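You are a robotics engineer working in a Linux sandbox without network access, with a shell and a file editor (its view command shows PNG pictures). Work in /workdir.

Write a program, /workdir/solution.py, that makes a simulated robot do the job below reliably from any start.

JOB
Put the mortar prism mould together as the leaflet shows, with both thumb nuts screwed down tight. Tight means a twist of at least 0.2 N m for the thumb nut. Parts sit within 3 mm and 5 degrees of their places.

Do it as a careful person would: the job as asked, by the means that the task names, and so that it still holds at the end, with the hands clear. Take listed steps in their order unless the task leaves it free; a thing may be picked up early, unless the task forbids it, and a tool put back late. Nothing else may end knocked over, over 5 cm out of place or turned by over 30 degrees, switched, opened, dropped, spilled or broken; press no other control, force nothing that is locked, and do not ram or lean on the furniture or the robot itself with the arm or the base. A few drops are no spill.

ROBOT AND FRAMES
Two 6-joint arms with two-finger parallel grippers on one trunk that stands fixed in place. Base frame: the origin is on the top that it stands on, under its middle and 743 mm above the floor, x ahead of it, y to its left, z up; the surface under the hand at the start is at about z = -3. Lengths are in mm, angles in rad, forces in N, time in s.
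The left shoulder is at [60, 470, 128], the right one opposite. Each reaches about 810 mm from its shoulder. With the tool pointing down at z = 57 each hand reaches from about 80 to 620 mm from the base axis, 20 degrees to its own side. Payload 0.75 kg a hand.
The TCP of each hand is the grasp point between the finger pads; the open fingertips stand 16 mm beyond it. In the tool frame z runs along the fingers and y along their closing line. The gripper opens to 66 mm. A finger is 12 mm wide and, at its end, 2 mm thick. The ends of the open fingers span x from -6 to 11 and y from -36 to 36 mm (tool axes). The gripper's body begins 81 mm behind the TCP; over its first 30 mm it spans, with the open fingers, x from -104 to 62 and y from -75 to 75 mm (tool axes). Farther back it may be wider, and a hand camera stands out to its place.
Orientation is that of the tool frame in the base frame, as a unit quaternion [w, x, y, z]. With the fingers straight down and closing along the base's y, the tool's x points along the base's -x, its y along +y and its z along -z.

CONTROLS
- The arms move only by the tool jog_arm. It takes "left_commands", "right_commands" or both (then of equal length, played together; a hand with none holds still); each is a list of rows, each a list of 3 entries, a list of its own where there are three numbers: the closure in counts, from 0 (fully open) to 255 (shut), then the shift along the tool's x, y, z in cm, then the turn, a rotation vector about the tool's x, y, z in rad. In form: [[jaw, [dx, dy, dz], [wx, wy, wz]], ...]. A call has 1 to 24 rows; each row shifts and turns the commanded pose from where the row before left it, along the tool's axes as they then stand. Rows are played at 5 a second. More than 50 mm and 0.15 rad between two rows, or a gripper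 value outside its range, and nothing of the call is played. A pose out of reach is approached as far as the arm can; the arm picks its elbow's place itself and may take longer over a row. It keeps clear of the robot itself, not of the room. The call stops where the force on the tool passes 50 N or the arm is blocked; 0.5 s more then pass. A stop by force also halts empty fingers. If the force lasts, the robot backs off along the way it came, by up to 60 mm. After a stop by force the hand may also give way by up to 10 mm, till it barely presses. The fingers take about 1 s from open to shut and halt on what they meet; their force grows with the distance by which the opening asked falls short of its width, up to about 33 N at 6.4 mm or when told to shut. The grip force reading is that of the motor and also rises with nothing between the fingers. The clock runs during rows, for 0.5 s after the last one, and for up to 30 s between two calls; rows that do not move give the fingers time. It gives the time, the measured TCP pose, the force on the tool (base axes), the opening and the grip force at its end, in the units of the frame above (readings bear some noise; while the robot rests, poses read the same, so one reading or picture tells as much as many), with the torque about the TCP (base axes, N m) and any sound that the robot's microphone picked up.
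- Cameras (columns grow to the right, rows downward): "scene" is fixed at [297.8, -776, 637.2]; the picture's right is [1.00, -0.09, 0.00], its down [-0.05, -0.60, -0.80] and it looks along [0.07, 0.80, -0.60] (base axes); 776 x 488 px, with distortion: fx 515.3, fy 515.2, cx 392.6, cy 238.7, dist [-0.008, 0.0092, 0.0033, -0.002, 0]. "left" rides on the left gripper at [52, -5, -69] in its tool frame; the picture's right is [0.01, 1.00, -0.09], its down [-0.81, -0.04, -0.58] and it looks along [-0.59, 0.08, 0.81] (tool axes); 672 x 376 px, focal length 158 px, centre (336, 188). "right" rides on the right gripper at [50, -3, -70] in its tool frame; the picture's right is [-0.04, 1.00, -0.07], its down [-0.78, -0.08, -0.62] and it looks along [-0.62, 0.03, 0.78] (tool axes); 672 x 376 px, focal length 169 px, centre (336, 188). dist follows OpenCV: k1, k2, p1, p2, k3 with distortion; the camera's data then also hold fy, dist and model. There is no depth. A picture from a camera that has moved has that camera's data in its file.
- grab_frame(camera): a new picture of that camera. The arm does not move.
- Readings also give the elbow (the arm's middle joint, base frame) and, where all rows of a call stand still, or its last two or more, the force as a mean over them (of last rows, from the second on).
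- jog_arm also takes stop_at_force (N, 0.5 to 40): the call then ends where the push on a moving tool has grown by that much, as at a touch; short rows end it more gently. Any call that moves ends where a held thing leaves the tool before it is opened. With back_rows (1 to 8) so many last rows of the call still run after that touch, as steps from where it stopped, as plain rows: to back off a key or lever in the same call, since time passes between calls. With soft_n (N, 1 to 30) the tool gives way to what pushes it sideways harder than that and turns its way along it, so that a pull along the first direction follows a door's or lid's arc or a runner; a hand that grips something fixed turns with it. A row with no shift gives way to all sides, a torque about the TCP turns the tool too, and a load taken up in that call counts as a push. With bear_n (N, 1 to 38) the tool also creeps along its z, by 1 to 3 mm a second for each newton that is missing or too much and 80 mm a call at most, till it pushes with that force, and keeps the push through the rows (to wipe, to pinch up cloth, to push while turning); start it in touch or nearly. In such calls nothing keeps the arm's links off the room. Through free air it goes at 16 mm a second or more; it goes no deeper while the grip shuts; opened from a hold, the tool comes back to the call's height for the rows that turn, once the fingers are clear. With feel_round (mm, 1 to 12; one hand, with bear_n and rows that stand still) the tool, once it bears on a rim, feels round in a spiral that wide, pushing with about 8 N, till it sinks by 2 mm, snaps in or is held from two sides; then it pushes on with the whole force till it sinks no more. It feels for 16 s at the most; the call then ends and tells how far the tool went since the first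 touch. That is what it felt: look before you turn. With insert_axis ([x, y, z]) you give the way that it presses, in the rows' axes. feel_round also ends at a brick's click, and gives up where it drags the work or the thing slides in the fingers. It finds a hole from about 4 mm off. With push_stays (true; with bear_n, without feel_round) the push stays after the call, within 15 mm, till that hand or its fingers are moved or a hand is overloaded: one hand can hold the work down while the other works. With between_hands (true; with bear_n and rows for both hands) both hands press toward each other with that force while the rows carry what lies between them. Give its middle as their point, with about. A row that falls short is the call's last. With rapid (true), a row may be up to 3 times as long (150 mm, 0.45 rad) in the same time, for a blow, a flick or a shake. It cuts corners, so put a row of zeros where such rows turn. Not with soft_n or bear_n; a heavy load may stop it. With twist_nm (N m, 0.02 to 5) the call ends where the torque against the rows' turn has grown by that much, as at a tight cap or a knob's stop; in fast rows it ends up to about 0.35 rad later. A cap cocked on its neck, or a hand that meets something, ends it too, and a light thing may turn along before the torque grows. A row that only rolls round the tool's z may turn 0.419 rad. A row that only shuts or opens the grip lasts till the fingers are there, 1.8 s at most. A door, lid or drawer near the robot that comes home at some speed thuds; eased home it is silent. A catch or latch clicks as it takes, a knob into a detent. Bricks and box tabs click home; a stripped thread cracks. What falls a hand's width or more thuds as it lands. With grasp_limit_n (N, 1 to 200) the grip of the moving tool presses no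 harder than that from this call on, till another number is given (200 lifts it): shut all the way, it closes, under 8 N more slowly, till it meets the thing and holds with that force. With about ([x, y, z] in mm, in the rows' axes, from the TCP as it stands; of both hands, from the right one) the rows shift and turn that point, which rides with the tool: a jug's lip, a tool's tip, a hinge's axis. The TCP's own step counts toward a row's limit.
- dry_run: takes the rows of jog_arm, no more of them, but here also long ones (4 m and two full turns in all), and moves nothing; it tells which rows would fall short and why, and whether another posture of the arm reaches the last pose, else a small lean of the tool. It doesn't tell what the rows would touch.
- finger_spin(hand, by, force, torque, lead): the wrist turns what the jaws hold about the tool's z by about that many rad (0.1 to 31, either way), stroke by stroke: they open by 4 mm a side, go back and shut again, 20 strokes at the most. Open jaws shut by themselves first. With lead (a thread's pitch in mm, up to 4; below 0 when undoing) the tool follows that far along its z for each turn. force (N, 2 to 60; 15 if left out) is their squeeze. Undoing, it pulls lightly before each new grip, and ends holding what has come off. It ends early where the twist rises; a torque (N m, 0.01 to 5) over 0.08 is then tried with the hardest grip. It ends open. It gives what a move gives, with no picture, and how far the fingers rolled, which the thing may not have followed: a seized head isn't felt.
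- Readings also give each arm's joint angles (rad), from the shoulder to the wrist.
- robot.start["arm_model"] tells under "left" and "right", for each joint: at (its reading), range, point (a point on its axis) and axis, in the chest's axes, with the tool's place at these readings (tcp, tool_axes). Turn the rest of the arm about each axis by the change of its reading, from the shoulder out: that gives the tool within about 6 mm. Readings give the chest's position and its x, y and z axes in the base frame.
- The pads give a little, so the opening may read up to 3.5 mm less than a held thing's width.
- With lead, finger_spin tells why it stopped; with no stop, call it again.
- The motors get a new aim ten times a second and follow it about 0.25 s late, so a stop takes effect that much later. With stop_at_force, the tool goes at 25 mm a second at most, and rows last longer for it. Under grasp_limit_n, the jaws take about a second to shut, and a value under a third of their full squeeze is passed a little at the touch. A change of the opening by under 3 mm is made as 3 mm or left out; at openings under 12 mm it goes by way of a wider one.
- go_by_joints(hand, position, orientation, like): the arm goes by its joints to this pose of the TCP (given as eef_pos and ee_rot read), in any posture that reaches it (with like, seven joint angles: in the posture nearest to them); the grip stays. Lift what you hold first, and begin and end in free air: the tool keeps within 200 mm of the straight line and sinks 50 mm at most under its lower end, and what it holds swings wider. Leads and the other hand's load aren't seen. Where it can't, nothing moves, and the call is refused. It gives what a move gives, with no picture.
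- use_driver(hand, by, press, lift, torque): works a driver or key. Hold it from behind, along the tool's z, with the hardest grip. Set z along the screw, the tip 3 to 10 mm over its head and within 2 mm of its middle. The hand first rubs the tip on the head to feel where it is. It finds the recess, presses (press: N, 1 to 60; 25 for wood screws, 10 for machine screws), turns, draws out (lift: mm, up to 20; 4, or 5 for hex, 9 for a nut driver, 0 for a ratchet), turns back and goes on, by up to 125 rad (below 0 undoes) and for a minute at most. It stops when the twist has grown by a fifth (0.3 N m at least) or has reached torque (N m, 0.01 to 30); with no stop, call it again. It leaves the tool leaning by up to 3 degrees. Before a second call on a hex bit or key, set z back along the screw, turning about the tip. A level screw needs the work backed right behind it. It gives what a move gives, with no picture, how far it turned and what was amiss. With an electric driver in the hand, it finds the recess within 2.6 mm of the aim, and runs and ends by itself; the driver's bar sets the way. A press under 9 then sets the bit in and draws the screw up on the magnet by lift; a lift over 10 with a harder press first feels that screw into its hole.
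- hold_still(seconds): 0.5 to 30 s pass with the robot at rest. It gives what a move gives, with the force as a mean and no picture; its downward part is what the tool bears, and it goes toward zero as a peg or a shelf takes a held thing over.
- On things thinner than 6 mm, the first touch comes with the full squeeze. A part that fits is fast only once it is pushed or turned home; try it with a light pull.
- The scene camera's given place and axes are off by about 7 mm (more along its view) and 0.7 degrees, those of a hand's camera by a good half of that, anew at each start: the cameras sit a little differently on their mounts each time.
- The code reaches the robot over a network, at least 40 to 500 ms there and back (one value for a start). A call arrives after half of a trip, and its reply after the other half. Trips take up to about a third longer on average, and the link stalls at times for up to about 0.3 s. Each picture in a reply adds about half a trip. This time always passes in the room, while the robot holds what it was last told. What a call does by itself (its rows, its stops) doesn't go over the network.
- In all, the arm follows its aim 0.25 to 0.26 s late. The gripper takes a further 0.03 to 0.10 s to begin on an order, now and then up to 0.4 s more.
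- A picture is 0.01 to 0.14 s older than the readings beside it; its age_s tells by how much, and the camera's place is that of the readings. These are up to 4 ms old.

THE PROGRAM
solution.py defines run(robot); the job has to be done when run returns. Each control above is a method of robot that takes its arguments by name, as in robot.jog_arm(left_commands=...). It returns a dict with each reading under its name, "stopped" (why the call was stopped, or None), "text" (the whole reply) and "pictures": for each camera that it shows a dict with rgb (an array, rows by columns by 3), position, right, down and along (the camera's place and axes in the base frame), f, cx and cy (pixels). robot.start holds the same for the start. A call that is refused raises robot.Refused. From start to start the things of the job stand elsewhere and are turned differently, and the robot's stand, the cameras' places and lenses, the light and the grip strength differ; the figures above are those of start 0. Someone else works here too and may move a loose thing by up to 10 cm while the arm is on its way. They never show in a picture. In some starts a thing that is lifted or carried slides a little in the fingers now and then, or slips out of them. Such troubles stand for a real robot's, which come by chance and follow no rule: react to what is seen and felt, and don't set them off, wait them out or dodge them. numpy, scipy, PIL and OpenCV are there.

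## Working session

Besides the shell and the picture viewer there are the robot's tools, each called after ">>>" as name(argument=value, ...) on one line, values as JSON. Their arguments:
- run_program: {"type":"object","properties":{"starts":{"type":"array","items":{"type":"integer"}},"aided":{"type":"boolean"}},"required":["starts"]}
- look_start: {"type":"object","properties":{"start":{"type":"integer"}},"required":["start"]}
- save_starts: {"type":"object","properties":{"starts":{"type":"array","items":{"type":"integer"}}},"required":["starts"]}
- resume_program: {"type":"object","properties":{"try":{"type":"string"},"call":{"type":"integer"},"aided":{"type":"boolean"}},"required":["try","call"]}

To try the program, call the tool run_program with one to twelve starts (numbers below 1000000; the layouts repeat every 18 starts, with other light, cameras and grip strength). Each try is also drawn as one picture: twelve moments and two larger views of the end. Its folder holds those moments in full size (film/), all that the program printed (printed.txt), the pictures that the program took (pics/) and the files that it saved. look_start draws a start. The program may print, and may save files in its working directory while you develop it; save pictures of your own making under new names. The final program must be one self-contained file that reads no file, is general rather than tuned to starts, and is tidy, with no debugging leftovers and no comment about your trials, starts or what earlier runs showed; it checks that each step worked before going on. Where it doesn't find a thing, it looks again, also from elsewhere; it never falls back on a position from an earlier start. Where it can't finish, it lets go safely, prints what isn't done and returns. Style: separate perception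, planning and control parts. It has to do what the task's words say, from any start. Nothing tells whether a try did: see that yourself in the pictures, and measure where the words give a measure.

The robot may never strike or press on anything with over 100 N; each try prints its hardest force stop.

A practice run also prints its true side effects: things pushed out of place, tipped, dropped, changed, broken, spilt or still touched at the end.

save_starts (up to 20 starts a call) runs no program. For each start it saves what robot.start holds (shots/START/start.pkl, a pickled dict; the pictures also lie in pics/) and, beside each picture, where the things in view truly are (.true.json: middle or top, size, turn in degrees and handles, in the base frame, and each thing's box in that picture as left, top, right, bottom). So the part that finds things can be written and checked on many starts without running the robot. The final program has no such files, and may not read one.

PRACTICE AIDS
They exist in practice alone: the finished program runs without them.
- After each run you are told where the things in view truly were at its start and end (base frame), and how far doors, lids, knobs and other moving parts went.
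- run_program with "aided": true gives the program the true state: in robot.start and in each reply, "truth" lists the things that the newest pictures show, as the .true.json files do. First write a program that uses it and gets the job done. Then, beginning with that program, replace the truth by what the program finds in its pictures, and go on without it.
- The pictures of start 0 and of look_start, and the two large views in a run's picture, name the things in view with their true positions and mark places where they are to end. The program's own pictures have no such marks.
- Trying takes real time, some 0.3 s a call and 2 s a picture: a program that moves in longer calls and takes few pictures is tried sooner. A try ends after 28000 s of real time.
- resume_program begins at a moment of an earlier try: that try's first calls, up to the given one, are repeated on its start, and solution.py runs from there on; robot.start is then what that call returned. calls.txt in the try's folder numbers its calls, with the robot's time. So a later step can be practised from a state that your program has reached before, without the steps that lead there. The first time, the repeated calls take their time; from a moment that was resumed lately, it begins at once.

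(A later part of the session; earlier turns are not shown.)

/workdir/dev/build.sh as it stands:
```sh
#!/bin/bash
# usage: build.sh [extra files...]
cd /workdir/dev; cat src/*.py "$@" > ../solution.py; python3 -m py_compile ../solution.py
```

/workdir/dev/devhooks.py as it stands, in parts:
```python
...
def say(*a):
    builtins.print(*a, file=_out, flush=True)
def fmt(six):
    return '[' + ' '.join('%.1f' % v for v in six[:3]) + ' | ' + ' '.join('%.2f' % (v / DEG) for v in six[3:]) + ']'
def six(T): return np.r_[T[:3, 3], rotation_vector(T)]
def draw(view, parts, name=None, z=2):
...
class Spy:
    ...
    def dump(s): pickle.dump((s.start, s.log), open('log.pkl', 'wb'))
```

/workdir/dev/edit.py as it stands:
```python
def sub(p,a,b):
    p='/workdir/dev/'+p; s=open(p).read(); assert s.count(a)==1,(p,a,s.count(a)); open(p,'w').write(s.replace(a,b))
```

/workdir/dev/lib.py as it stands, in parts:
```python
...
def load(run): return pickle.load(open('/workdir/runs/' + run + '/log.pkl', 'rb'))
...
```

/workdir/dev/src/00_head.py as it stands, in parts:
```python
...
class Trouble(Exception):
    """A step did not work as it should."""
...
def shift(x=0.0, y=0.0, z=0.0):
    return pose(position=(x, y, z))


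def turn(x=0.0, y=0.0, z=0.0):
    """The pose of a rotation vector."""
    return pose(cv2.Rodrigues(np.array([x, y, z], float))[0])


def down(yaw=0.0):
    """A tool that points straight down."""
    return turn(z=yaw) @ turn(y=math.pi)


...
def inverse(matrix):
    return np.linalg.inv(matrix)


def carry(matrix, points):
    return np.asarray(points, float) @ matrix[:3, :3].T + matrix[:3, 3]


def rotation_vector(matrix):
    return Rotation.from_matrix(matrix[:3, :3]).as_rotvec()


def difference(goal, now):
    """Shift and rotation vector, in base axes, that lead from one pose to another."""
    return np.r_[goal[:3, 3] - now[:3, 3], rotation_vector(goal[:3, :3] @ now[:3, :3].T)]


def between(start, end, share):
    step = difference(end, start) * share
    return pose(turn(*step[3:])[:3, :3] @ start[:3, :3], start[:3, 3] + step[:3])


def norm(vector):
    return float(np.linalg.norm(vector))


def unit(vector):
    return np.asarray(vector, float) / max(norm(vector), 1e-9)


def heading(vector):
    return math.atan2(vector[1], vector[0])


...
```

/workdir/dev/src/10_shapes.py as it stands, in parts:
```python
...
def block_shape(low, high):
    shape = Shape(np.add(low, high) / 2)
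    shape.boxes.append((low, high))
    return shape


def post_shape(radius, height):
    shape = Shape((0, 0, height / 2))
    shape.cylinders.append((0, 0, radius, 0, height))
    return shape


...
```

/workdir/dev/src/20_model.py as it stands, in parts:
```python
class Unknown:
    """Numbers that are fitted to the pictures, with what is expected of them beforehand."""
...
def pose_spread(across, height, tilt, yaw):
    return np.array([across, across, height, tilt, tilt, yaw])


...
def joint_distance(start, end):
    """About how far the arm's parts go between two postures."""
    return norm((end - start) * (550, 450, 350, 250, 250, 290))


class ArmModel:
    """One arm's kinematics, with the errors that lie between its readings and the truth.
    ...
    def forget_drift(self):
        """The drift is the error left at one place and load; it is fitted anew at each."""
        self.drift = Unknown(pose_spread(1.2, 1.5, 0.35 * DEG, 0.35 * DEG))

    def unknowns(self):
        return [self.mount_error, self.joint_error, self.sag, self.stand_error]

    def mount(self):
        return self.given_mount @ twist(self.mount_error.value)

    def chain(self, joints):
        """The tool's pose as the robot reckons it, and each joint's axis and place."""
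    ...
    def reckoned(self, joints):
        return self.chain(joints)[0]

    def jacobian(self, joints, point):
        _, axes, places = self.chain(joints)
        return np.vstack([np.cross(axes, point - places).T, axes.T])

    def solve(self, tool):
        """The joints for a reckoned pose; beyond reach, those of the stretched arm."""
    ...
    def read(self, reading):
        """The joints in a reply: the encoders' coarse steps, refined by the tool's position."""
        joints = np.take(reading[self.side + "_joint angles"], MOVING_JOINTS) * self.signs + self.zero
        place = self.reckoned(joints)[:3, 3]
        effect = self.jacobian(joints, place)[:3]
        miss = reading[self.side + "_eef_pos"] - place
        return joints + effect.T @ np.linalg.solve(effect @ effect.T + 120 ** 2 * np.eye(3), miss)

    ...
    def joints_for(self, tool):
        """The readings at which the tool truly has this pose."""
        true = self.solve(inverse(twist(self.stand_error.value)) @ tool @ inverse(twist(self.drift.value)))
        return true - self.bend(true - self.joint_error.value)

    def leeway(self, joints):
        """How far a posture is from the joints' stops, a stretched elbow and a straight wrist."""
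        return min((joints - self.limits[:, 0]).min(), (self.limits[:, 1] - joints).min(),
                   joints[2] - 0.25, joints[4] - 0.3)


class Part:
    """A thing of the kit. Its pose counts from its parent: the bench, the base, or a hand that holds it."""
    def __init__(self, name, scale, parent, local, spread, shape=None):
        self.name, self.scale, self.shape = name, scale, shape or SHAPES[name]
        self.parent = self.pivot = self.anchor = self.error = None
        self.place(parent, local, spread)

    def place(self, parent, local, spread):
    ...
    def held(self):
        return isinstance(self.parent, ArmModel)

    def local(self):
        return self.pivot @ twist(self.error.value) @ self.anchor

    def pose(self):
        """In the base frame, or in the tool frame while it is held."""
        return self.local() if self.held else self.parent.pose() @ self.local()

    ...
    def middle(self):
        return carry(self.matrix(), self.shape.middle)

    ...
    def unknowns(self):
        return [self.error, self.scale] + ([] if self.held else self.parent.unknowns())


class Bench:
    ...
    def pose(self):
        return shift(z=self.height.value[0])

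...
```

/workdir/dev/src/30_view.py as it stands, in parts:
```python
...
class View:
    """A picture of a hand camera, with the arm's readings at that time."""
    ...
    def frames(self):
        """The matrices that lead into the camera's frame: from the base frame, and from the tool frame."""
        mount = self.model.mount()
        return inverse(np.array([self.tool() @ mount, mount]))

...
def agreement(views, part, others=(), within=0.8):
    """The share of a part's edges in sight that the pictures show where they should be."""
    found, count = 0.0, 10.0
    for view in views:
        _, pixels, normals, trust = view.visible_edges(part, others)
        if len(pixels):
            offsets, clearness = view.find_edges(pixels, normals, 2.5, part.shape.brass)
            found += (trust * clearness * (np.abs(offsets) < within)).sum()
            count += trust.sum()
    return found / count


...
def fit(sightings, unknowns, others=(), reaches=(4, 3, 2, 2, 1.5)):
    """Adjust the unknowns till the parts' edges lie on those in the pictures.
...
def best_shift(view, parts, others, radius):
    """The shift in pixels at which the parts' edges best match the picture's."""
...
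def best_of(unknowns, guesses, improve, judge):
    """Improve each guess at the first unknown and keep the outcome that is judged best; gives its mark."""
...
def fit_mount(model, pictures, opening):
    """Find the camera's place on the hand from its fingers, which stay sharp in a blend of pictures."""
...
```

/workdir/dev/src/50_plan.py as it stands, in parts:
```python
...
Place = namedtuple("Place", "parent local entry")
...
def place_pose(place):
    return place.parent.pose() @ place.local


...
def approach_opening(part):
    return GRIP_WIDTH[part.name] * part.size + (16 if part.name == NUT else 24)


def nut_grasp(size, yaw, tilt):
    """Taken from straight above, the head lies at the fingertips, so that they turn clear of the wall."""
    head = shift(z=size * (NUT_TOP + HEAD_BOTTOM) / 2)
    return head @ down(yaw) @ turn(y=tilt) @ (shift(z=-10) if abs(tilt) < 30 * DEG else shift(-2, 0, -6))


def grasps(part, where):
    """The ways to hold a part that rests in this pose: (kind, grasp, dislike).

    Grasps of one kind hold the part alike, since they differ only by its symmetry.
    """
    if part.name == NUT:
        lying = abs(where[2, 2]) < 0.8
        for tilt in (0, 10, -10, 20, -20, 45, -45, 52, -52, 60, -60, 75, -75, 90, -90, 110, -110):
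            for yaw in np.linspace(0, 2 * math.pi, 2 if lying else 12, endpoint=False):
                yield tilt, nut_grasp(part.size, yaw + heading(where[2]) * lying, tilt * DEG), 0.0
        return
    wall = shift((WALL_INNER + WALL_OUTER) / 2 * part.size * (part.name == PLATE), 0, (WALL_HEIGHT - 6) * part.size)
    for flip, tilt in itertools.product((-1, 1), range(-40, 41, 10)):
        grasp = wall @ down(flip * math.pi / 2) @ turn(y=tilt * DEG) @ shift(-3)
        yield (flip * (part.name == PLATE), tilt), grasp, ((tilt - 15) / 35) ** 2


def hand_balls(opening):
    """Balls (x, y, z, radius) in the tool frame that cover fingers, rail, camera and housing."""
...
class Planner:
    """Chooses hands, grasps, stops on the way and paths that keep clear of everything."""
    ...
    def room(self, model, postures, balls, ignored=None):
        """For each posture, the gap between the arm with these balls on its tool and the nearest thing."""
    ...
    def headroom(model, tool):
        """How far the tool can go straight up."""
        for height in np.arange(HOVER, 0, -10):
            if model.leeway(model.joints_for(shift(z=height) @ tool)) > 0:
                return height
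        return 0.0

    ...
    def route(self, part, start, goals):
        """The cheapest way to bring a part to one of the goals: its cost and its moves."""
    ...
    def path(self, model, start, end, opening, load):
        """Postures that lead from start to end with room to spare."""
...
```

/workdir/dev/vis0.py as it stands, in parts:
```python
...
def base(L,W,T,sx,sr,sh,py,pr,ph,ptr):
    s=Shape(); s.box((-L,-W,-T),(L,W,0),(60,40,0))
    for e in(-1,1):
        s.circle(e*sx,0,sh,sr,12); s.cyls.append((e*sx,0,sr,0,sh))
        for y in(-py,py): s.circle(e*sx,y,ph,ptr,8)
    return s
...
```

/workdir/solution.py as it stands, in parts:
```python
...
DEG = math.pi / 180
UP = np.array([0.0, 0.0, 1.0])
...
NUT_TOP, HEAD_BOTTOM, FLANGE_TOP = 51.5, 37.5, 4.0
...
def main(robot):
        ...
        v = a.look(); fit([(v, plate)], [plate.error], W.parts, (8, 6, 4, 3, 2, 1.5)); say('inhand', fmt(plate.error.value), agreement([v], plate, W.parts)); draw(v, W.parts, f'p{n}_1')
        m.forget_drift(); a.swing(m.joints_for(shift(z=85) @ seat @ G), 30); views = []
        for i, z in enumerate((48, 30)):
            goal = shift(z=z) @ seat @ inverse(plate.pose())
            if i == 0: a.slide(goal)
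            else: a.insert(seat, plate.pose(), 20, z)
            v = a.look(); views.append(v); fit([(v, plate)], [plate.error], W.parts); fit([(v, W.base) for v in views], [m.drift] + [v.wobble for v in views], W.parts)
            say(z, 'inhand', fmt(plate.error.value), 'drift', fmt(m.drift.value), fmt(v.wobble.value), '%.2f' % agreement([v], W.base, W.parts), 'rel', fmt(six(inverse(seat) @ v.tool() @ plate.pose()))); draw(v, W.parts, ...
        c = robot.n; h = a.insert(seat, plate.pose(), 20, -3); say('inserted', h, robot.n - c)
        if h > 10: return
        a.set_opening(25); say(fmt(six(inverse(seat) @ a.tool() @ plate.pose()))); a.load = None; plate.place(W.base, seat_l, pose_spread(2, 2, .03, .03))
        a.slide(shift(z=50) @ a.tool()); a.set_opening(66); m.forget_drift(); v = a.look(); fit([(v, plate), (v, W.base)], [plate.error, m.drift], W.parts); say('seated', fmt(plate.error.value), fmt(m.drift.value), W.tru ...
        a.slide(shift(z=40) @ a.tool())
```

```bash
cd /workdir/dev; python3 - <<'E'
from edit import sub
sub('src/50_plan.py','''shift(-2, 0, -6))''','''shift(-2, 0, -8))''')
sub('src/50_plan.py','''        lying = abs(where[2, 2]) < 0.8
        for tilt in (0, 10, -10, 20, -20, 45, -45, 52, -52, 60, -60, 75, -75, 90, -90, 110, -110):
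            for yaw in np.linspace(0, 2 * math.pi, 2 if lying else 12, endpoint=False):
                yield tilt, nut_grasp(part.size, yaw + heading(where[2]) * lying, tilt * DEG), 0.0
        return
''','''        yaws = [(yaw * DEG, 0.0) for yaw in range(0, 360, 30)]
        if abs(where[2, 2]) < 0.8:
            yaws = [(heading(where[2]) + (half + roll) * DEG, (roll / 10) ** 2) for half in (0, 180) for roll in range(-18, 19, 9)]
        for tilt in (0, 10, -10, 20, -20, 45, -45, 52, -52, 60, -60, 75, -75, 90, -90, 110, -110):
            yield from ((tilt, nut_grasp(part.size, yaw, tilt * DEG), dislike) for yaw, dislike in yaws)
        return
''')
E
cat > src/60_control.py <<'E'
# ======================================================================================
# Control
# ======================================================================================

FULL_OPENING = 66.0
STIFFNESS = np.array([150, 150, 125, 60, 80, 60])      # N m per rad, about
FRICTION = np.array([0, 1.8, 1.4, 0, 0.2, 0])          # N m, about


class Arm:
    """Moves one arm.

    Its joints are soft and stick, so their aims lead the readings by an amount that is found by
    feedback. Waist, shoulder and elbow stick most; the wrist makes up for their sideways error.
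    """

    def __init__(self, robot, side):
        self.robot, self.side = robot, side
        self.model = ArmModel(robot.start, side)
        self.reading = robot.start
        self.aim = self.joints()
        self.wrist_lead = np.zeros(3)
        self.following = np.full(3, 0.5)     # the share of its last steps that each big joint made
        self.jaw = 0
        self.load = None

    def joints(self):
        return self.model.read(self.reading)

    def tool(self):
        return self.model.tool(self.joints())

    def opening(self):
        return self.reading[self.side + "_gripper_width"]

    def weight(self):
        return WEIGHT[self.load.name] * self.load.size ** 3 if self.load else 0.0

    def pressing(self):
        """About how hard the hand and its load bear on what is under them, in N."""
        travel = np.linalg.solve(self.model.jacobian(self.joints(), self.tool()[:3, 3]), (0, 0, 1000, 0, 0, 0))
        return self.reading[self.side + "_ft_force"][2] + self.weight() - FRICTION @ np.abs(travel)

    def picture(self):
        return self.robot.grab_frame(camera=self.side)["pictures"][self.side]

    def look(self):
        return View(self.model, self.picture(), self.opening())

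    def play(self, aims, **options):
        """Send the aim through these postures, one row each, or more rows where they lie far apart."""
        rows = []
        for aim in aims:
            for count in itertools.count(1):
                poses = [self.model.reckoned(joints) for joints in np.linspace(self.aim, aim, count + 1)]
                steps = [inverse(a) @ b for a, b in zip(poses, poses[1:])]
                if all(norm(s[:3, 3]) < 45 and norm(rotation_vector(s)) < 0.145 for s in steps):
                    break
            rows += [[self.jaw, (s[:3, 3] / 10).tolist(), rotation_vector(s).tolist()] for s in steps]
            self.aim = np.array(aim)
        for first in range(0, len(rows), 24):
            self.reading = self.robot.jog_arm(**{self.side + "_commands": rows[first:first + 24]}, **options)
            if self.reading["stopped"]:
                self.aim = self.joints()
                raise Trouble(f"the {self.side} arm was stopped: {self.reading['stopped']}")
        if self.load and not self.is_holding():
            raise Trouble(f"the {self.load.name} slipped out of the {self.side} hand")

    def is_holding(self):
        return self.load is not None and self.opening() > 3

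    def choose_opening(self, opening):
        """The fingers go there during the next move."""
        self.jaw = round(255 * (1 - min(opening, FULL_OPENING) / FULL_OPENING))

    def set_opening(self, opening):
        """Move the fingers with the arm relaxed, so that it doesn't spring aside."""
        self.play([self.joints()])
        self.wrist_lead[:] = 0
        self.choose_opening(opening)
        self.play([self.aim] * 2)

    def sag_lead(self, joints):
        """The lead with which the joints bear the load."""
        lever = self.model.jacobian(joints, self.model.reckoned(joints)[:3, 3])[2]
        return lever / 1000 * self.weight() / STIFFNESS

    def swing(self, joints):
        """Go to a posture by the joints' shortest way."""
        end = joints + self.sag_lead(joints)
        count = math.ceil(joint_distance(self.aim, end) / (28 if self.load else 40))
        share = (1 - np.cos(np.linspace(0, math.pi, count + 3)[1:])) / 2
        self.play(self.aim + share[:, None] * (end - self.aim))
        self.wrist_lead = self.sag_lead(joints)[3:]
        self.following[:] = 0.5

    def slide(self, goal, pace=12.0):
        """Take the tool to a pose along a straight line, at about that many mm a row."""
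        start, lead = self.tool(), self.aim - self.joints()
        count = math.ceil(max(norm(difference(goal, start)[:3]), 1) / pace)
        self.play([self.model.joints_for(between(start, goal, (k + 1) / count)) + lead for k in range(count)])

    def nudge(self, miss, point, rise=0.0, stir=0.0):
        """One step of feedback that makes up for the miss at a point, and goes up or down by the rise.

        With stir, the wrist also takes the point round a circle that wide and twists a little.
        """
        before = self.joints()
        effect = self.model.jacobian(np.maximum(before, (-4, -4, 0.25, -4, 0.2, -4)), point)
        sideways = effect[[0, 1, 5]]
        correction, travel = np.linalg.solve(effect, np.c_[miss, (0, 0, rise, 0, 0, 0)]).T[:, :3]
        slack = np.array([0.003, 0.002, 0.003])
        step = travel + 0.7 * (correction - correction.clip(-slack, slack))
        step += (1 - self.following) * step.clip((-0.002, -0.004, -0.002), (0.002, 0.004, 0.002))
        expected = self.following * step
        wrist = before[3:] + np.linalg.solve(sideways[:, 3:], miss[[0, 1, 5]] - sideways[:, :3] @ expected)
        aim = np.r_[self.aim[:3] + step, wrist + self.wrist_lead]
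        angle = np.arange(14 if stir else 0) * math.pi / 5
        circle = stir * np.array([np.cos(angle), np.sin(angle), 0.012 * np.sin(1.5 * angle)])
        self.play([aim + np.r_[0, 0, 0, turns] for turns in np.linalg.solve(sideways[:, 3:], circle).T] + [aim])
        after = self.joints()
        self.wrist_lead = (self.wrist_lead + (0.8, 0.45, 0.9) * (wrist - after[3:])).clip(-0.05, 0.05)
        made = ((after - before)[:3] * step + 1e-6 * self.following) / (step ** 2 + 1e-6)
        self.following += 0.6 * (made.clip(0, 1) - self.following)
        say('       nudge', fmt(miss), 'rise %.1f stir %.1f' % (rise, stir), 'z %.1f' % self.tool()[2, 3], 'press %.1f' % self.pressing(), self.following.round(1), ((self.aim - after) * 1e3).round())  # DEV

    def miss(self, goal, frame):
        """For a frame that rides with the tool: its height over its goal, its other miss, and its place."""
        now = self.tool() @ frame
        miss = difference(goal, now)
        return -miss[2], miss * (1, 1, 0, 1, 1, 1), now[:3, 3]

    def settle(self, goal, frame=np.eye(4), across=0.8, within=1.5):
        """Nudge till the frame lies at its goal, or rests on something. Gives the height left."""
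        behind = 0.0
        for _ in range(22):
            height, miss, point = self.miss(goal, frame)
            there = abs(height) < within or (height > 0 and behind > 6 and self.pressing() > 4)
            if there and (np.abs(miss) < pose_spread(across, 1, 1.5 * DEG, 1.0 * DEG * across)).all():
                break
            rise = 0.0 if there else float(np.clip(-0.65 * height, -14, 14))
            self.nudge(miss, point, rise)
            behind = max(0.0, 0.8 * behind - rise - (height - self.miss(goal, frame)[0]))
        return self.miss(goal, frame)[0]

    def lift(self, rise, frame=np.eye(4)):
        """Go straight up out of a seat, without dragging on it while the joints take the load."""
        goal = shift(z=rise) @ self.tool() @ frame
        self.following[:] = 0
        for _ in range(25):
            height, miss, point = self.miss(goal, frame)
            if height > 0:
                return
            self.nudge(miss, point, 5.0)
        raise Trouble(f"the {self.side} hand doesn't come up")

    def insert(self, seat, frame, entry, home):
        """Lower a frame into its seat, till it rests less than the home height over it. Gives the height left.

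        It waits to be in line before the height of the entry, and stirs gently where it hangs.
        """
        behind, stirs, waits = 0.0, 0, 0
        for _ in range(80):
            height, miss, point = self.miss(seat, frame)
            resting = behind > 4 and self.pressing() > 0.5 * self.weight() + 2
            if (resting and height < home) or stirs > 8:
                break
            off = norm(miss[:2]) + 50 * abs(miss[5])
            step, stir = (min(8.0, max(2.0, 0.5 * (height - entry - 3))) if height > entry - 3 else 3.5), 0.0
            if entry and entry < height < entry + 2 + 2 * off and off > 0.8 + 0.06 * waits and not resting:
                step, waits = 0.0, waits + 1
            elif resting:
                stirs += 1
                step, stir = 1.0 * (self.pressing() < self.weight() + 5), 0.9 + 0.25 * stirs
            if height < entry - 4:
                miss[:2] -= miss[:2].clip(-0.5, 0.5)
            say('     ins h %.1f behind %.1f' % (height, behind))  # DEV
            self.nudge(miss, point, -step, stir)
            sunk = height - self.miss(seat, frame)[0]
            behind = max(0.0, 0.9 * behind + step - sunk) if not stir else 5.0 * (sunk < 1)
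            stirs *= sunk < 2.5
        return self.miss(seat, frame)[0]


E
cat > src/40_scene.py <<'E'
FLAT = pose_spread(4, 0.1, 0.05 * DEG, 3 * DEG)        # how well a part on a flat top is known
LOOSE = pose_spread(4, 3, 6 * DEG, 6 * DEG)            # a part that may lean on something
SEATED = pose_spread(2, 2, 1.5 * DEG, 1.5 * DEG)
IN_HAND = np.array([3, 0.4, 3, 1 * DEG, 5 * DEG, 1 * DEG])
SEEN = 0.42                                            # the agreement at which a part counts as seen


class Scene:
    """What is known of the bench and the things on it."""

    def __init__(self):
        self.bench, self.scale = Bench(), Unknown(0.06, 1.0)
        self.base, self.parts = None, []
        self.fixtures = [Part("camera mast", Unknown(1, 1), self.bench, local, FLAT, shape) for local, shape in
                         ((shift(0, 10), post_shape(58, 70)), (shift(45, 10) @ turn(y=-0.34), post_shape(30, 600)))]

    def obstacles(self):
        return [part for part in self.parts if not part.held] + self.fixtures

    def loose(self, name):
        return [part for part in self.parts if part.name == name and not part.fitted]

    def lying_nut(self):
        """A nut on its side about the origin, with its head toward x."""
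        size = self.scale.value[0]
        return shift(z=12.3 * size) @ turn(y=85.5 * DEG) @ shift(z=-NUT_TOP / 2 * size)

    def refit(self, views, part, radius):
        """Fit a part anew, which may lie up to that many pixels off in the last view. Gives its agreement."""
        view = views[-1]
        extras = [] if part.held else [view.drift] + [v.wobble for v in views]
        frame = view.frames()[int(part.held)]
        to_parent = inverse(frame if part.held else frame @ part.parent.pose())[:3, :3]
        step = to_parent @ np.r_[best_shift(view, [part], self.parts, radius), 0] * carry(frame, part.middle())[2] / view.focal
        guesses = [part.error.value.copy(), part.error.value + np.r_[step * (part.error.spread[:3] > 1), 0, 0, 0]]
        return best_of([part.error] + extras, guesses,
                       lambda: fit([(v, part) for v in views], [part.error] + extras, self.parts, (8, 6, 4, 3, 2, 1.5)),
                       lambda: agreement([view], part, self.parts))

    def take_bearings(self, views):
        """Find the hand's drift from the base, where that is in sight."""
        sightings = [(view, self.base) for view in views]
        fit(sightings, [views[-1].drift] + [view.wobble for view in views], self.parts, (6, 4, 3, 2, 2, 1.5))
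        return agreement(views[-1:], self.base, self.parts)


E
python3 - <<'E'
from edit import sub
sub('src/20_model.py','''        self.parent = self.pivot = self.anchor = self.error = None
''','''        self.parent = self.pivot = self.anchor = self.error = None
        self.fitted = False                  # whether it has its final place in the mould
''')
sub('src/30_view.py','''found += (trust * clearness * (np.abs(offsets) < within)).sum()''','''found += (trust * clearness * (np.abs(offsets) < within * (1 + 0.5 * part.shape.brass))).sum()''')
E
cat > src/70_job.py <<'E'
# ======================================================================================
# The job
# ======================================================================================

class Job:
    def __init__(self, robot):
        self.robot = robot
        self.arms = {side: Arm(robot, side) for side in ("left", "right")}
        self.scene = Scene()
        self.planner = Planner(self.scene, {side: arm.model for side, arm in self.arms.items()})

    def travel(self, arm, joints):
        for posture in self.planner.path(arm.model, arm.joints(), joints, arm.opening(), arm.load):
            arm.swing(posture)
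            say('   swung', arm.side, posture, fmt(six(arm.tool())))  # DEV

    def park(self, arm):
        joints = arm.model.solve(shift(290, math.copysign(540, arm.model.shoulder[1]), 210) @ down())
        if joint_distance(arm.joints(), joints) > 40:
            self.travel(arm, joints)

    def use(self, side):
        """Get the other arm out of the way of this one."""
        for arm in self.arms.values():
            if arm.side != side:
                self.park(arm)
        return self.arms[side]

    def over(self, arm, tool):
        return shift(z=self.planner.headroom(arm.model, tool)) @ tool

    def hover(self, arm, tool):
        arm.model.forget_drift()
        self.travel(arm, arm.model.joints_for(self.over(arm, tool)))

    def see_load(self, arm):
        """Look how the load lies in the hand now."""
        view, part = arm.look(), arm.load
        part.place(arm.model, part.pose(), IN_HAND)
        mark = self.scene.refit([view], part, 16)
        note('load', view, self.scene, '%.2f' % mark, fmt(part.error.value), arm.opening())  # DEV
        return view

    def pick(self, move):
        arm, part, views = self.use(move.side), move.part, []
        arm.choose_opening(approach_opening(part))
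        self.hover(arm, part.pose() @ move.grasp)
        for height, across, within in ((30, 3.0, 5.0), (0, 0.9, 1.5)):
            views.append(arm.look())
            mark = self.scene.refit(views, part, 16)
            note('pick', views[-1], self.scene, '%.2f' % mark, fmt(part.error.value), fmt(arm.model.drift.value))  # DEV
            if mark < SEEN:
                raise Trouble(f"the {part.name} isn't where it was")
            arm.settle(shift(z=height) @ part.pose() @ move.grasp, across=across, within=within)
        arm.set_opening(0)
        say('   closed', arm.opening(), GRIP_WIDTH[part.name] * part.size, fmt(difference(part.pose() @ move.grasp, arm.tool())))  # DEV
        if abs(arm.opening() - GRIP_WIDTH[part.name] * part.size) > 3.5:
            raise Trouble(f"the fingers missed the {part.name}")
        part.place(arm.model, inverse(move.grasp), IN_HAND)
        arm.load, top = part, self.over(arm, arm.tool())
        arm.lift(8)
        arm.slide(top)
        self.see_load(arm)

    def put(self, move):
        arm, part, place, views = self.arms[move.side], move.part, move.place, []
        seat = place_pose(place)
        self.hover(arm, seat @ inverse(part.pose()))
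        home = 10.0 if not place.entry else place.entry - 1 if part.name == NUT else 3.5
        for _ in range(3):
            for height in (22, 8)[bool(views):]:
                arm.settle(shift(z=place.entry + height) @ seat, part.pose(), across=2.0, within=0.3 * height)
                views.append(self.see_load(arm))
                mark = self.scene.take_bearings(views)
                say('   bearings %.2f' % mark, fmt(arm.model.drift.value))  # DEV
            left = arm.insert(seat, part.pose(), place.entry, home)
            say('   inserted', left)  # DEV
            if left < home or (part.name == NUT and place.entry):
                return
            arm.lift(place.entry + 6 - left, part.pose())
        raise Trouble(f"the {part.name} doesn't go into its place")

    def let_go(self, arm, place):
        part, arm.load = arm.load, None
        arm.set_opening(approach_opening(part))
        part.place(place.parent, place.local, SEATED if place.entry else FLAT)
        top = self.over(arm, arm.tool())
        arm.lift(6)
        arm.slide(top)
        view = arm.look()
        self.scene.take_bearings([view])
        mark = self.scene.refit([view], part, 16)
        note('left', view, self.scene, '%.2f' % mark, fmt(part.error.value), fmt(arm.model.drift.value))  # DEV
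        if mark < SEEN:
            raise Trouble(f"the {part.name} didn't stay where it was put")

    def bring(self, name, seats):
        """Bring a loose part of that name to one of the seats; gives the last move, with the part still held."""
        parts = self.scene.loose(name)
        for _ in range(5):
            _, moves = min((self.planner.route(part, Place(part.parent, part.local(), 0), seats) for part in parts),
                           key=lambda route: route[0])
            if not moves:
                raise Trouble(f"no hand can bring a {name} to its place")
            move, parts = moves[0], [moves[0].part]
            say('ROUTE', name, self.robot.n, [(m.side, round(math.degrees(math.atan2(m.grasp[2, 0], -m.grasp[2, 2]))), place_pose(m.place)[:3, 3].round()) for m in moves])  # DEV
            self.pick(move)
            self.put(move)
            if len(moves) == 1:
                return move
            self.let_go(self.arms[move.side], move.place)
        raise Trouble(f"the {name} doesn't get to its place")


E
cat >> devhooks.py <<'E'
_count = itertools.count()
def note(tag, view, scene, *a):
    n = next(_count); say('  [%03d]' % n, tag, *a); draw(view, scene.parts, 'v%03d_%s' % (n, tag))
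E
cat > aided.py <<'E'
def view_pose(model, target, height, yaw):
    """tool pose whose camera looks at the target"""
    target = np.array(target, float); out = unit((target - model.shoulder) * (1, 1, 0))
    for back in range(0, 400, 10):
        eye = target + height * UP - back * out
        R = turn(*(np.cross(out, UP) * math.atan2(back, height) * .7)) @ down(heading(out) + yaw)
        T = shift(*eye) @ R @ shift(*-model.mount()[:3, 3])
        if model.leeway(model.joints_for(T)) > .15: return T
def truth(job, name=None):
    r = job.robot.grab_frame(camera='scene')
    return [(t['name'], t['centre'], t['yaw'], t['tilt']) for t in r['truth'] if name in (None, t['name'])]
def from_truth(S, t, s, z0, k=0):
    P = shift(*t['centre'][:2]) @ turn(z=t['yaw'] * DEG)
    if t['name'] == 'mould base': return Part(BASE, S.scale, S.bench, P @ shift(z=12 * s), FLAT * (5, 5, 1, 1, 1, 3))
    if t['name'] == 'end plate': return Part(PLATE, S.scale, S.bench, P @ shift(8.6 * s), FLAT * (5, 5, 1, 1, 1, 3))
    if t['name'] == 'mould divider': return Part(DIVIDER, S.scale, S.bench, P @ shift(z=t['foot_top_z'][0] - z0), pose_spread(20, 1, 1 * DEG, .1))
    if t['name'] == 'thumb nut': return Part(NUT, S.scale, S.bench, P @ shift(z=t['centre'][2] - z0) @ turn(z=k * math.pi / 2) @ turn(y=t['tilt'] * DEG) @ shift(z=-25.7 * s), LOOSE)
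def nut_from_truth(S, t, s, z0, views):
    opts = []
    for k in range(4):
        p = from_truth(S, t, s, z0, k); fit([(v, p) for v in views], [p.error], S.parts, (6, 4, 3, 2, 2)); opts.append((agreement(views, p, S.parts), k, p))
    say('nut', [round(o[0], 2) for o in opts]); return max(opts)[2]
def aided_survey(job):
    S = job.scene; T = job.robot.start['truth']; b = [t for t in T if t['name'] == 'mould base'][0]; job.s0 = s = b['size'][0] / 280; job.z0 = z0 = b['foot_top_z'][0]; S.scale.value[0] = s
    S.parts = [from_truth(S, t, s, z0) for t in T if t['name'] not in ('thumb nut', 'leaflet')]; S.base = S.parts[0]
    t = [t for t in T if t['name'] == 'leaflet'][0]
    S.fixtures.append(Part(LEAFLET, Unknown(1, t['size'][0] / 420), S.bench, shift(*t['centre'][:2]) @ turn(z=t['yaw'] * DEG) @ shift(y=-t['size'][1] / 2) @ turn(x=LEAFLET_SLOPE), FLAT))
    D = S.loose(DIVIDER); c = np.mean([p.middle() for p in D], 0)
    S.fixtures.append(Part('rack', S.scale, S.bench, shift(c[0], c[1]) @ pose(D[0].pose()[:3, :3]), FLAT, block_shape((-80, -92, 0), (180, 92, 4))))
    for a in job.arms.values(): job.park(a)
    sight = []; un = [S.scale, S.bench.height] + [p.error for p in S.parts]; allv = []
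    for k, a in job.arms.items():
        m = a.model; pics = []
        spots = [(S.base.middle(), h, y) for h, y in ((300, 0), (260, -1.6), (180, -.8), (180, .8), (260, 1.6))]
        mine = [p.middle() for p in S.loose(PLATE)] if k == 'right' else [t['centre'] for t in T if t['name'] == 'thumb nut']
        spots += [(mine[0], 200, 1.2), (mine[0], 180, -.4), (mine[-1], 200, -1.5), (mine[-1], 180, 0.2)]
        for p, h, y in spots:
            q = m.joints_for(view_pose(m, p, h, y))
            if job.planner.room(m, [q], hand_balls(66))[0] > 15: job.travel(a, q); pics.append(a.picture())
        sight.append(fit_mount(m, pics, a.opening())); say(k, 'mount', fmt(m.mount_error.value), agreement([sight[-1][0]], sight[-1][1]))
        views = []
        for pic in pics:
            m.forget_drift(); v = View(m, pic, a.opening()); v.drift.spread *= .4; views.append(v)
            if len(views) == 1:
                gs = []
                for r in (-6, -3, 0, 3, 6):
                    m.joint_error.value[:] = 0; m.joint_error.value[5] = r * DEG
                    d = best_shift(v, S.parts, S.parts, 24) / v.focal * .8
                    w = inverse(v.frames()[0])[:3, :3] @ (d[1], -d[0], 0)
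                    g = m.joint_error.value.copy(); g[3:] += np.linalg.solve(m.chain(v.joints)[1][3:].T, w); gs.append(g)
                best_of([m.joint_error], gs, lambda: fit([(v, p) for p in S.parts], [m.joint_error], S.parts, (8, 6, 4, 3, 2)), lambda: sum(agreement([v], p, S.parts) for p in S.parts))
            fit([(v, p) for v in views for p in S.parts], [m.joint_error], S.parts, (6, 4, 3))
        sight += [(v, p) for v in views for p in S.parts]; un += m.unknowns() + [v.drift for v in views]; m.forget_drift()
        C = fit(sight, un, S.parts); allv += views
        say(k, 'scale', S.scale.value[0], s, C[0, 0] ** .5, 'z', S.bench.height.value, z0, 'joint', m.joint_error.value / DEG, 'sag', m.sag.value * 1e3, fmt(m.stand_error.value), fmt(m.mount_error.value))
        for v in views: say('   drift', fmt(v.drift.value), np.array([agreement([v], p, S.parts) for p in S.parts]))
        job.park(a)
    S.parts += [nut_from_truth(S, t, s, z0, allv) for t in T if t['name'] == 'thumb nut']
    for p in S.parts: p.place(p.parent, p.local(), LOOSE if p.name == NUT else FLAT if p.name != DIVIDER else pose_spread(4, 1, DEG, 3 * DEG))
def aided_refind(job, name, arm):
    S = job.scene; v = arm.look(); T = [t for t in job.robot.last['truth'] if t['name'].endswith(name)]
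    for t in T:
        if min(norm((p.middle() - t['centre'])[:2]) for p in S.parts if p.name == name) > 18:
            gone = max(S.loose(name), key=lambda p: min(norm(p.middle() - u['centre']) for u in T) * (norm(p.middle() - t['centre']) < 130)); S.parts.remove(gone)
            S.parts.append(nut_from_truth(S, t, job.s0, job.z0, [v]) if name == NUT else from_truth(S, t, job.s0, job.z0)); say('refound', t)
def save(job, tag):
    import sys, types
    mod = sys.modules.setdefault(Job.__module__, types.ModuleType(Job.__module__))
    for k, c in list(globals().items()):
        if isinstance(c, type): setattr(mod, k, c)
    r = job.robot; job.robot = None
    for a in job.arms.values(): a.robot = None
    try: pickle.dump(job, open('job_%d.pkl' % r.n, 'wb')); say('SAVED', tag, r.n, Job.__module__)
    except Exception as e: say('save failed', e)
    job.robot = r
    for a in job.arms.values(): a.robot = r
def restore(path, robot):
    class U(pickle.Unpickler):
        def find_class(s, m, n): return globals()[n] if n in globals() and not m.startswith('numpy') else super().find_class(m, n)
    job = U(open(path, 'rb')).load(); job.robot = robot
    for a in job.arms.values(): a.robot = robot
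    return job
def run(robot):
    robot = Spy(robot)
    try: main(robot)
    finally: robot.dump()
E
cat > exp1.py <<'E'
def main(robot):
    job = Job(robot); aided_survey(job); save(job, 'survey'); S = job.scene
    for name, seats in ((PLATE, plate_seats), (NUT, nut_seats), (DIVIDER, divider_seats)):
        for seat in sorted(seats(S.base), key=lambda p: place_pose(p)[1, 3] * (-1 if name == PLATE else 1)):
            for attempt in range(2):
                try:
                    move = job.bring(name, [seat]); arm = job.arms[move.side]
                    if name == NUT:
                        job.move = move; save(job, 'on stud'); say(truth(job, 'thumb nut')); job.see_load(arm)
                        for i in range(5):
                            r = arm.reading = robot.finger_spin(hand=arm.side, by=31, force=20, torque=0.35, lead=1.0); say(r['text'][:900].replace('\n', ' | '), '\n', truth(job, 'thumb nut'), fmt(six(arm.tool())))
                            if r['stopped'] or 'tight' in r['text']: break
                        arm.aim = arm.joints(); arm.choose_opening(arm.opening())
                    job.let_go(arm, move.place); move.part.fitted = True; say(truth(job)); save(job, name)
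                    break
                except Trouble as e:
                    say('TROUBLE', e)
                    if 'where it was' not in str(e) or attempt: return
                    arm = min(job.arms.values(), key=lambda a: a.tool()[2, 3]); arm.slide(shift(z=40) @ arm.tool()); aided_refind(job, name, arm)
E
./build.sh devhooks.py aided.py exp1.py
```

```text
(no output)
```

>>> run_program(starts=[9,7], aided=true)

```text
start 9: the program ran to its end; ended at 328 s after 193 calls; force stops 0; side effects: none; picture: runs/011_start9/film.png
truly, at the start (base frame, mm): mould base middle [314.0, -98.0, 11.0], turned 85.0 degrees; end plate middle [261.0, -304.0, 16.0], turned 97.0 degrees; end plate middle [268.0, -402.0, 16.0], turned -86.0 degrees; mould divider middle [224.0, 273.0, 25.0], turned 2.0 degrees; mould divider middle [232.0, 225.0, 25.0], turned 2.0 degrees; mould divider middle [228.0, 174.0, 25.0], turned 2.0 degrees; mould divider middle [230.0, 125.0, 25.0], turned 2.0 degrees; thumb nut middle [401.0, 84.0, 8.0], turned 8.0 degrees; thumb nut middle [180.0, 304.0, 12.0], turned 65.0 degrees; leaflet middle [630.0, 33.0, 124.0], turned -87.0 degrees
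truly, at the end (base frame, mm): mould base middle [314.0, -98.0, 11.0], turned 85.0 degrees; end plate middle [303.0, -208.0, 31.0], turned -95.0 degrees; end plate middle [324.0, 12.0, 31.0], turned 85.0 degrees; mould divider middle [224.0, 273.0, 25.0], turned 2.0 degrees; mould divider middle [232.0, 225.0, 25.0], turned 2.0 degrees; mould divider middle [228.0, 174.0, 25.0], turned 2.0 degrees; mould divider middle [230.0, 125.0, 25.0], turned 2.0 degrees; thumb nut middle [389.0, 87.0, 8.0], turned 90.0 degrees; thumb nut middle [180.0, 304.0, 12.0], turned 65.0 degrees; leaflet middle [630.0, 33.0, 124.0], turned -87.0 degrees

start 7: the program ran to its end; ended at 595 s after 361 calls; force stops 0; side effects: prism wall is still touched; picture: runs/011_start7/film.png
truly, at the start (base frame, mm): mould base middle [344.0, -39.0, 14.0], turned -38.0 degrees; end plate middle [366.0, -302.0, 17.0], turned -105.0 degrees; end plate middle [205.0, -437.0, 17.0], turned 178.0 degrees; mould divider middle [229.0, 271.0, 26.0], turned 5.0 degrees; mould divider middle [228.0, 228.0, 26.0], turned 5.0 degrees; mould divider middle [232.0, 184.0, 26.0], turned 5.0 degrees; mould divider middle [236.0, 140.0, 26.0], turned 5.0 degrees; thumb nut middle [384.0, 297.0, 16.0], turned -21.0 degrees; thumb nut middle [251.0, 340.0, 11.0], turned 34.0 degrees; leaflet middle [643.0, -139.0, 127.0], turned -87.0 degrees
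truly, at the end (base frame, mm): mould base middle [344.0, -39.0, 14.0], turned -38.0 degrees; end plate middle [267.0, 21.0, 31.0], turned 142.0 degrees; end plate middle [421.0, -99.0, 31.0], turned -38.0 degrees; mould divider middle [228.0, 268.0, 26.0], turned 5.0 degrees; mould divider middle [228.0, 228.0, 26.0], turned 5.0 degrees; mould divider middle [232.0, 184.0, 26.0], turned 5.0 degrees; mould divider middle [236.0, 140.0, 26.0], turned 5.0 degrees; thumb nut middle [427.0, -104.0, 48.0], turned -50.0 degrees; thumb nut middle [261.0, 27.0, 48.0], turned -101.0 degrees
```

```bash
cd /workdir; grep -vE "nudge|ins h|swung|  drift" runs/011_start7/out.txt | grep -v "^\[('mould" | cut -c1-1100
```

```text
left mount [-0.5 2.3 -4.4 | -0.18 -0.15 -0.11] 0.9064133274750631
left scale 0.9462506483212776 0.95 0.001863528900018792 z [-1.01] -2.0 joint [-0.77  0.94 -0.11  2.73 -0.62  0.42] sag [-3.89 -1.08 -1.78] [-0.0 -0.1 -0.1 | 0.07 -0.02 -0.00] [-0.3 2.2 -4.3 | -0.23 -0.28 -0.11]
right mount [-1.8 1.2 -8.9 | -0.10 -0.13 0.24] 0.8955337747198636
right scale 0.9457871035304326 0.95 0.0011790547279844341 z [2.58] -2.0 joint [-0.49 -0.22 -0.12  1.12  0.16  1.35] sag [ 2.34 -0.54 -2.84] [0.1 0.8 -0.7 | -0.13 -0.07 0.00] [-2.4 1.0 -8.7 | -0.21 0.18 0.23]
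nut [np.float64(0.37), np.float64(0.11), np.float64(0.81), np.float64(0.19)]
nut [np.float64(0.48), np.float64(0.16), np.float64(0.73), np.float64(0.14)]
SAVED survey 43 <run_path>
ROUTE end plate 43 [('right', 0, array([261.,  28.,  14.]))]
  [000] pick 0.91 [1.7 0.3 0.0 | -0.00 0.00 -0.09] [-0.1 0.1 0.1 | 0.25 0.09 -0.00]
  [001] pick 0.90 [1.8 0.4 -0.0 | -0.01 0.01 -0.06] [-0.1 0.1 -0.3 | 0.43 0.18 -0.00]
   closed 10.2 10.356368783658237 [0.5 -0.8 -0.2 | -0.07 -0.27 0.31]
  [002] load 0.69 [0.7 0.0 0.4 | -0.39 0.79 -0.18] 10.2
  [003] load 0.76 [0.0 -0.1 0.2 | -0.21 -0.17 0.06] 10.2
   bearings 0.71 [-0.1 0.1 -0.2 | 0.07 0.07 -0.00]
  [004] load 0.74 [-0.0 -0.0 0.1 | -0.10 -0.04 0.02] 10.2
   bearings 0.61 [-0.8 0.0 0.2 | 0.11 0.20 0.18]
   inserted 0.7427014709841675
  [005] left 0.83 [0.0 -0.3 0.5 | 0.26 0.73 -0.10] [-0.1 0.0 0.3 | 0.04 -0.00 -0.01]
SAVED end plate 91 <run_path>
ROUTE end plate 91 [('right', 0, array([ 428., -103.,   14.]))]
  [006] pick 0.87 [1.5 1.3 -0.0 | -0.00 0.01 0.04] [-0.1 -0.1 -0.1 | -0.30 0.22 -0.01]
  [007] pick 0.88 [1.4 1.4 -0.0 | -0.01 0.01 0.06] [-0.1 -0.1 -0.3 | -0.36 0.33 -0.00]
   closed 10.2 10.356368783658237 [0.0 -2.9 -0.2 | -1.17 0.51 0.02]
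  [008] load 0.76 [-3.3 0.0 8.4 | 0.93 -2.50 0.10] 10.2
  [009] load 0.74 [0.0 -0.0 0.1 | -0.05 -0.11 0.03] 10.2
   bearings 0.29 [-0.0 0.3 0.2 | -0.05 -0.01 0.02]
  [010] load 0.78 [-0.0 -0.0 -0.1 | 0.08 0.13 0.02] 10.2
   bearings 0.43 [0.1 -0.0 -0.1 | -0.05 -0.05 0.21]
   inserted 0.33271735273885206
  [011] left 0.89 [-0.6 -0.4 0.5 | 0.36 -0.35 0.07] [-0.1 -0.2 0.2 | 0.01 0.00 0.00]
SAVED end plate 141 <run_path>
ROUTE thumb nut 141 [('left', 60, array([291., -66.,  14.])), ('right', 0, array([ 428., -103.,   19.]))]
  [012] pick 0.85 [1.1 -0.3 -2.3 | -0.18 -1.17 0.91] [0.0 -0.0 -0.6 | 0.00 0.01 0.00]
  [013] pick 0.78 [0.9 -0.4 -1.0 | 0.15 -0.24 0.79] [0.1 0.0 -0.3 | 0.06 -0.14 -0.01]
   closed 24.8 25.53625179532168 [2.0 0.1 0.3 | -0.03 -0.28 0.10]
  [014] load 0.75 [-2.2 0.1 -0.4 | -0.17 3.26 -0.08] 24.8
  [015] load 0.64 [-0.2 -0.1 0.7 | 0.77 -0.72 1.11] 24.8
   bearings 0.78 [-0.2 -0.7 0.6 | -0.05 0.06 0.02]
  [016] load 0.58 [-0.0 0.0 0.1 | 0.04 -0.12 0.10] 24.8
   bearings 0.73 [-0.3 -0.8 0.7 | -0.07 0.06 -0.02]
   inserted 0.0779875227086464
  [017] left 0.83 [1.6 -1.0 0.0 | -0.00 0.00 -0.00] [-1.7 -0.2 1.5 | -0.03 0.11 -0.04]
ROUTE thumb nut 181 [('right', 0, array([ 428., -103.,   19.]))]
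  [018] pick 0.81 [2.1 0.5 0.0 | -0.00 -0.00 -0.00] [-0.1 0.1 1.9 | 0.01 -0.26 -0.00]
  [019] pick 0.79 [2.3 0.7 0.0 | -0.01 -0.01 -0.00] [-0.2 0.2 2.4 | 0.21 -0.42 0.00]
   closed 24.6 25.53625179532168 [-0.2 2.0 -0.8 | 0.24 -0.06 -0.04]
  [020] load 0.78 [-2.4 0.1 4.3 | 0.35 -0.16 0.00] 24.6
  [021] load 0.73 [0.2 -0.2 -0.0 | -0.18 -0.35 0.06] 24.8
   bearings 0.69 [-0.3 0.8 -0.8 | -0.06 -0.06 -0.05]
  [022] load 0.80 [0.2 0.0 -0.3 | 0.04 0.15 -0.00] 24.8
   bearings 0.71 [-0.2 0.7 -0.9 | -0.12 -0.09 -0.07]
   inserted 7.086575360396459
SAVED on stud 217 <run_path>
[('thumb nut', [427.0, -104.0, 48.0], -159.0, 0), ('thumb nut', [251.0, 340.0, 11.0], 34.0, 86)]
  [023] load 0.80 [-2.4 0.0 2.1 | -0.29 1.89 -0.00] 24.6
   #220 finger_spin None ['fingers rolled: 4.416', 'strokes: 5']
t: 381.5 | left_eef_pos: [291.3, 538.3, 209.6] | left_ee_rot: [0.003, 0.004, 1.0, -0.007] | left_ft_force: [6.8, 2.0, 3.2] | left_mean force: [6.27, 1.39, 3.11] | left_moment: [0.04, 0.07, -0.1] | left_gripper_width: 41.7 | left_finger_force: 0.0 | left_joint angles: [-0.298, -0.387, 0.0, 2.021, 0.014, 1.508, -0.309] | left_elbow: [3.9, 453.0, 428.3] | right_eef_pos: [435.9, -107.1, 66.1] | right_ee_rot: [0.005, 0.91, 0.415, -0.014] | right_ft_force: [2.4, 1.4, 2.6] | right_mean force: [3.1, 1.96, 3.16] | right_moment: [-0.11, 0.0, 0.13] | right_gripper_width: 66.0 | right_finger_force: 0.1 | right_joint angles: [0.768, 0.675, 0.0, 1.094, -0.002, 1.4, 3.053] | right_elbow: [228.0, -306.8, 325.1] | chest position: [0.0, 0.1, 128.1] | chest axes: [[1.0, 0.0, 0.0], [0.0, 1.0, 0.0], [0.0, 0.0, 1.0]] | fingers rolled: 4.416 | strokes: 5 
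 [('thumb nut', [427.0, -104.0, 48.0], -49.0, 0), ('thumb nut', [251.0, 340.0, 11.0], 34.0, 86)] [436.8 -107.2 67.7 | -164.89 -71.94 3.01]
   #222 finger_spin the arm has no room for the strokes ['fingers rolled: 0.052', 'strokes: 3', 'stopped: the arm has no room for the strokes']
t: 413.1 | left_eef_pos: [291.3, 538.3, 209.6] | left_ee_rot: [0.003, 0.004, 1.0, -0.007] | left_ft_force: [5.3, 2.0, 2.7] | left_moment: [0.0, 0.06, -0.09] | left_gripper_width: 41.7 | left_finger_force: 0.0 | left_joint angles: [-0.298, -0.387, 0.0, 2.021, 0.014, 1.508, -0.309] | left_elbow: [3.9, 453.0, 428.3] | right_eef_pos: [428.4, -102.5, 68.7] | right_ee_rot: [0.003, 0.909, 0.417, -0.022] | right_ft_force: [-6.0, -2.1, -0.5] | right_moment: [0.1, 0.03, 0.08] | right_gripper_width: 24.9 | right_finger_force: 17.2 | right_joint angles: [0.78, 0.675, 0.0, 1.086, 0.009, 1.422, 3.06] | right_elbow: [226.0, -305.1, 325.0] | chest position: [0.0, 0.1, 128.1] | chest axes: [[1.0, 0.0, 0.0], [0.0, 1.0, 0.0], [0.0, 0.0, 1.0]] | fingers rolled: 0.052 | strokes: 3 | stopped: the arm has no room for the strokes 
 [('thumb nut', [427.0, -104.0, 48.0], -50.0, 0), ('thumb nut', [251.0, 340.0, 11.0], 34.0, 86)] [429.3 -102.5 70.4 | -164.45 -72.10 4.47]
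  [024] left 0.80 [-0.2 0.5 3.1 | 1.45 -0.05 -0.00] [-0.2 0.1 1.7 | -0.00 -0.08 0.00]
SAVED thumb nut 231 <run_path>
ROUTE thumb nut 231 [('left', -60, array([453., 253.,   3.])), ('left', 0, array([261.,  28.,  19.]))]
  [025] pick 0.80 [0.6 -0.6 -2.6 | 7.72 -11.77 2.16] [0.2 -0.0 -0.6 | 0.01 -0.04 0.00]
  [026] pick 0.77 [1.0 -0.8 -1.9 | 3.49 -5.30 2.17] [0.3 -0.1 0.2 | -0.14 -0.10 -0.08]
   closed 24.4 25.53625179532168 [-2.5 -2.2 -3.0 | -0.48 0.62 -0.19]
  [027] load 0.80 [-1.3 0.1 -4.1 | -0.13 -7.21 0.10] 24.4
  [028] load 0.81 [-0.7 -0.1 0.2 | 0.01 1.28 0.03] 24.4
   bearings 0.66 [-1.7 -0.4 -0.8 | -0.08 0.11 -0.05]
  [029] load 0.78 [-0.2 -0.0 0.3 | -0.02 0.14 0.05] 24.4
   bearings 0.46 [-2.0 -0.2 -0.6 | -0.18 0.16 -0.14]
   inserted -0.5298558436966325
  [030] left 0.82 [-0.3 1.0 -0.0 | 0.00 -0.00 0.00] [-2.4 -0.0 -2.4 | 0.04 -0.06 -0.06]
ROUTE thumb nut 294 [('left', 0, array([261.,  28.,  19.]))]
  [031] pick 0.81 [-2.5 -0.3 0.0 | 0.00 -0.00 -0.00] [-0.2 0.2 1.3 | 0.19 -0.12 0.00]
  [032] pick 0.78 [-2.2 -0.6 -0.0 | 0.00 0.00 -0.00] [-0.1 0.2 -0.2 | 0.14 -0.27 0.00]
   closed 24.6 25.53625179532168 [1.1 0.1 1.1 | -0.20 -0.29 0.09]
  [033] load 0.78 [-3.3 -0.1 1.6 | 0.43 1.34 -0.00] 24.6
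  [034] load 0.77 [-0.9 0.0 0.9 | -0.17 0.29 -0.01] 24.6
   bearings 0.76 [-0.1 0.8 1.0 | -0.19 -0.05 0.04]
  [035] load 0.79 [0.3 -0.0 -0.3 | -0.08 -0.18 0.02] 24.6
   bearings 0.75 [-0.1 0.8 0.9 | -0.21 -0.08 0.09]
   inserted 6.2224876140974565
SAVED on stud 332 <run_path>
[('thumb nut', [427.0, -104.0, 48.0], -50.0, 0), ('thumb nut', [261.0, 27.0, 48.0], 80.0, 0)]
  [036] load 0.80 [-1.6 0.0 0.2 | -0.49 2.51 0.02] 24.0
   #335 finger_spin the arm has no room for the strokes ['fingers rolled: 3.194', 'strokes: 5', 'stopped: the arm has no room for the strokes']
t: 567.8 | left_eef_pos: [260.5, 26.2, 80.7] | left_ee_rot: [0.007, 0.865, -0.501, -0.005] | left_ft_force: [2.5, -5.7, 1.1] | left_moment: [0.13, 0.12, 0.05] | left_gripper_width: 24.9 | left_finger_force: 17.0 | left_joint angles: [1.14, 0.508, 0.0, 1.335, 0.017, 1.297, -3.06] | left_elbow: [143.0, 290.0, 361.1] | right_eef_pos: [284.2, -539.4, 208.5] | right_ee_rot: [0.006, 0.012, 1.0, 0.01] | right_ft_force: [5.8, 0.4, 2.0] | right_moment: [0.03, 0.06, -0.11] | right_gripper_width: 41.5 | right_finger_force: 0.0 | right_joint angles: [-0.319, -0.414, 0.0, 2.046, 0.023, 1.503, -0.298] | right_elbow: [-3.0, -449.1, 426.9] | chest position: [0.0, 0.1, 128.1] | chest axes: [[1.0, 0.0, 0.0], [0.0, 1.0, 0.0], [0.0, 0.0, 1.0]] | fingers rolled: 3.194 | strokes: 5 | stopped: the arm has no room for the strokes 
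 [('thumb nut', [427.0, -104.0, 48.0], -50.0, 0), ('thumb nut', [261.0, 27.0, 48.0], -101.0, 0)] [262.8 23.2 79.0 | -153.01 92.82 -1.70]
  [037] left 0.82 [1.6 -0.3 3.7 | -0.29 -0.35 0.00] [-0.6 0.2 2.1 | -0.00 -0.04 -0.00]
SAVED thumb nut 344 <run_path>
ROUTE divider 344 [('left', 30, array([301., -94.,  14.]))]
  [038] pick 0.71 [0.6 -6.4 -0.1 | 0.12 0.03 0.00] [0.6 -0.0 0.3 | -0.00 0.06 0.00]
  [039] pick 0.68 [2.3 -6.1 0.1 | 0.24 -0.07 -0.09] [0.4 -0.2 0.7 | 0.02 0.08 0.01]
   closed 0.0 9.079556193892152 [-2.5 -0.6 -17.0 | 0.00 0.67 0.89]
TROUBLE the fingers missed the divider
```

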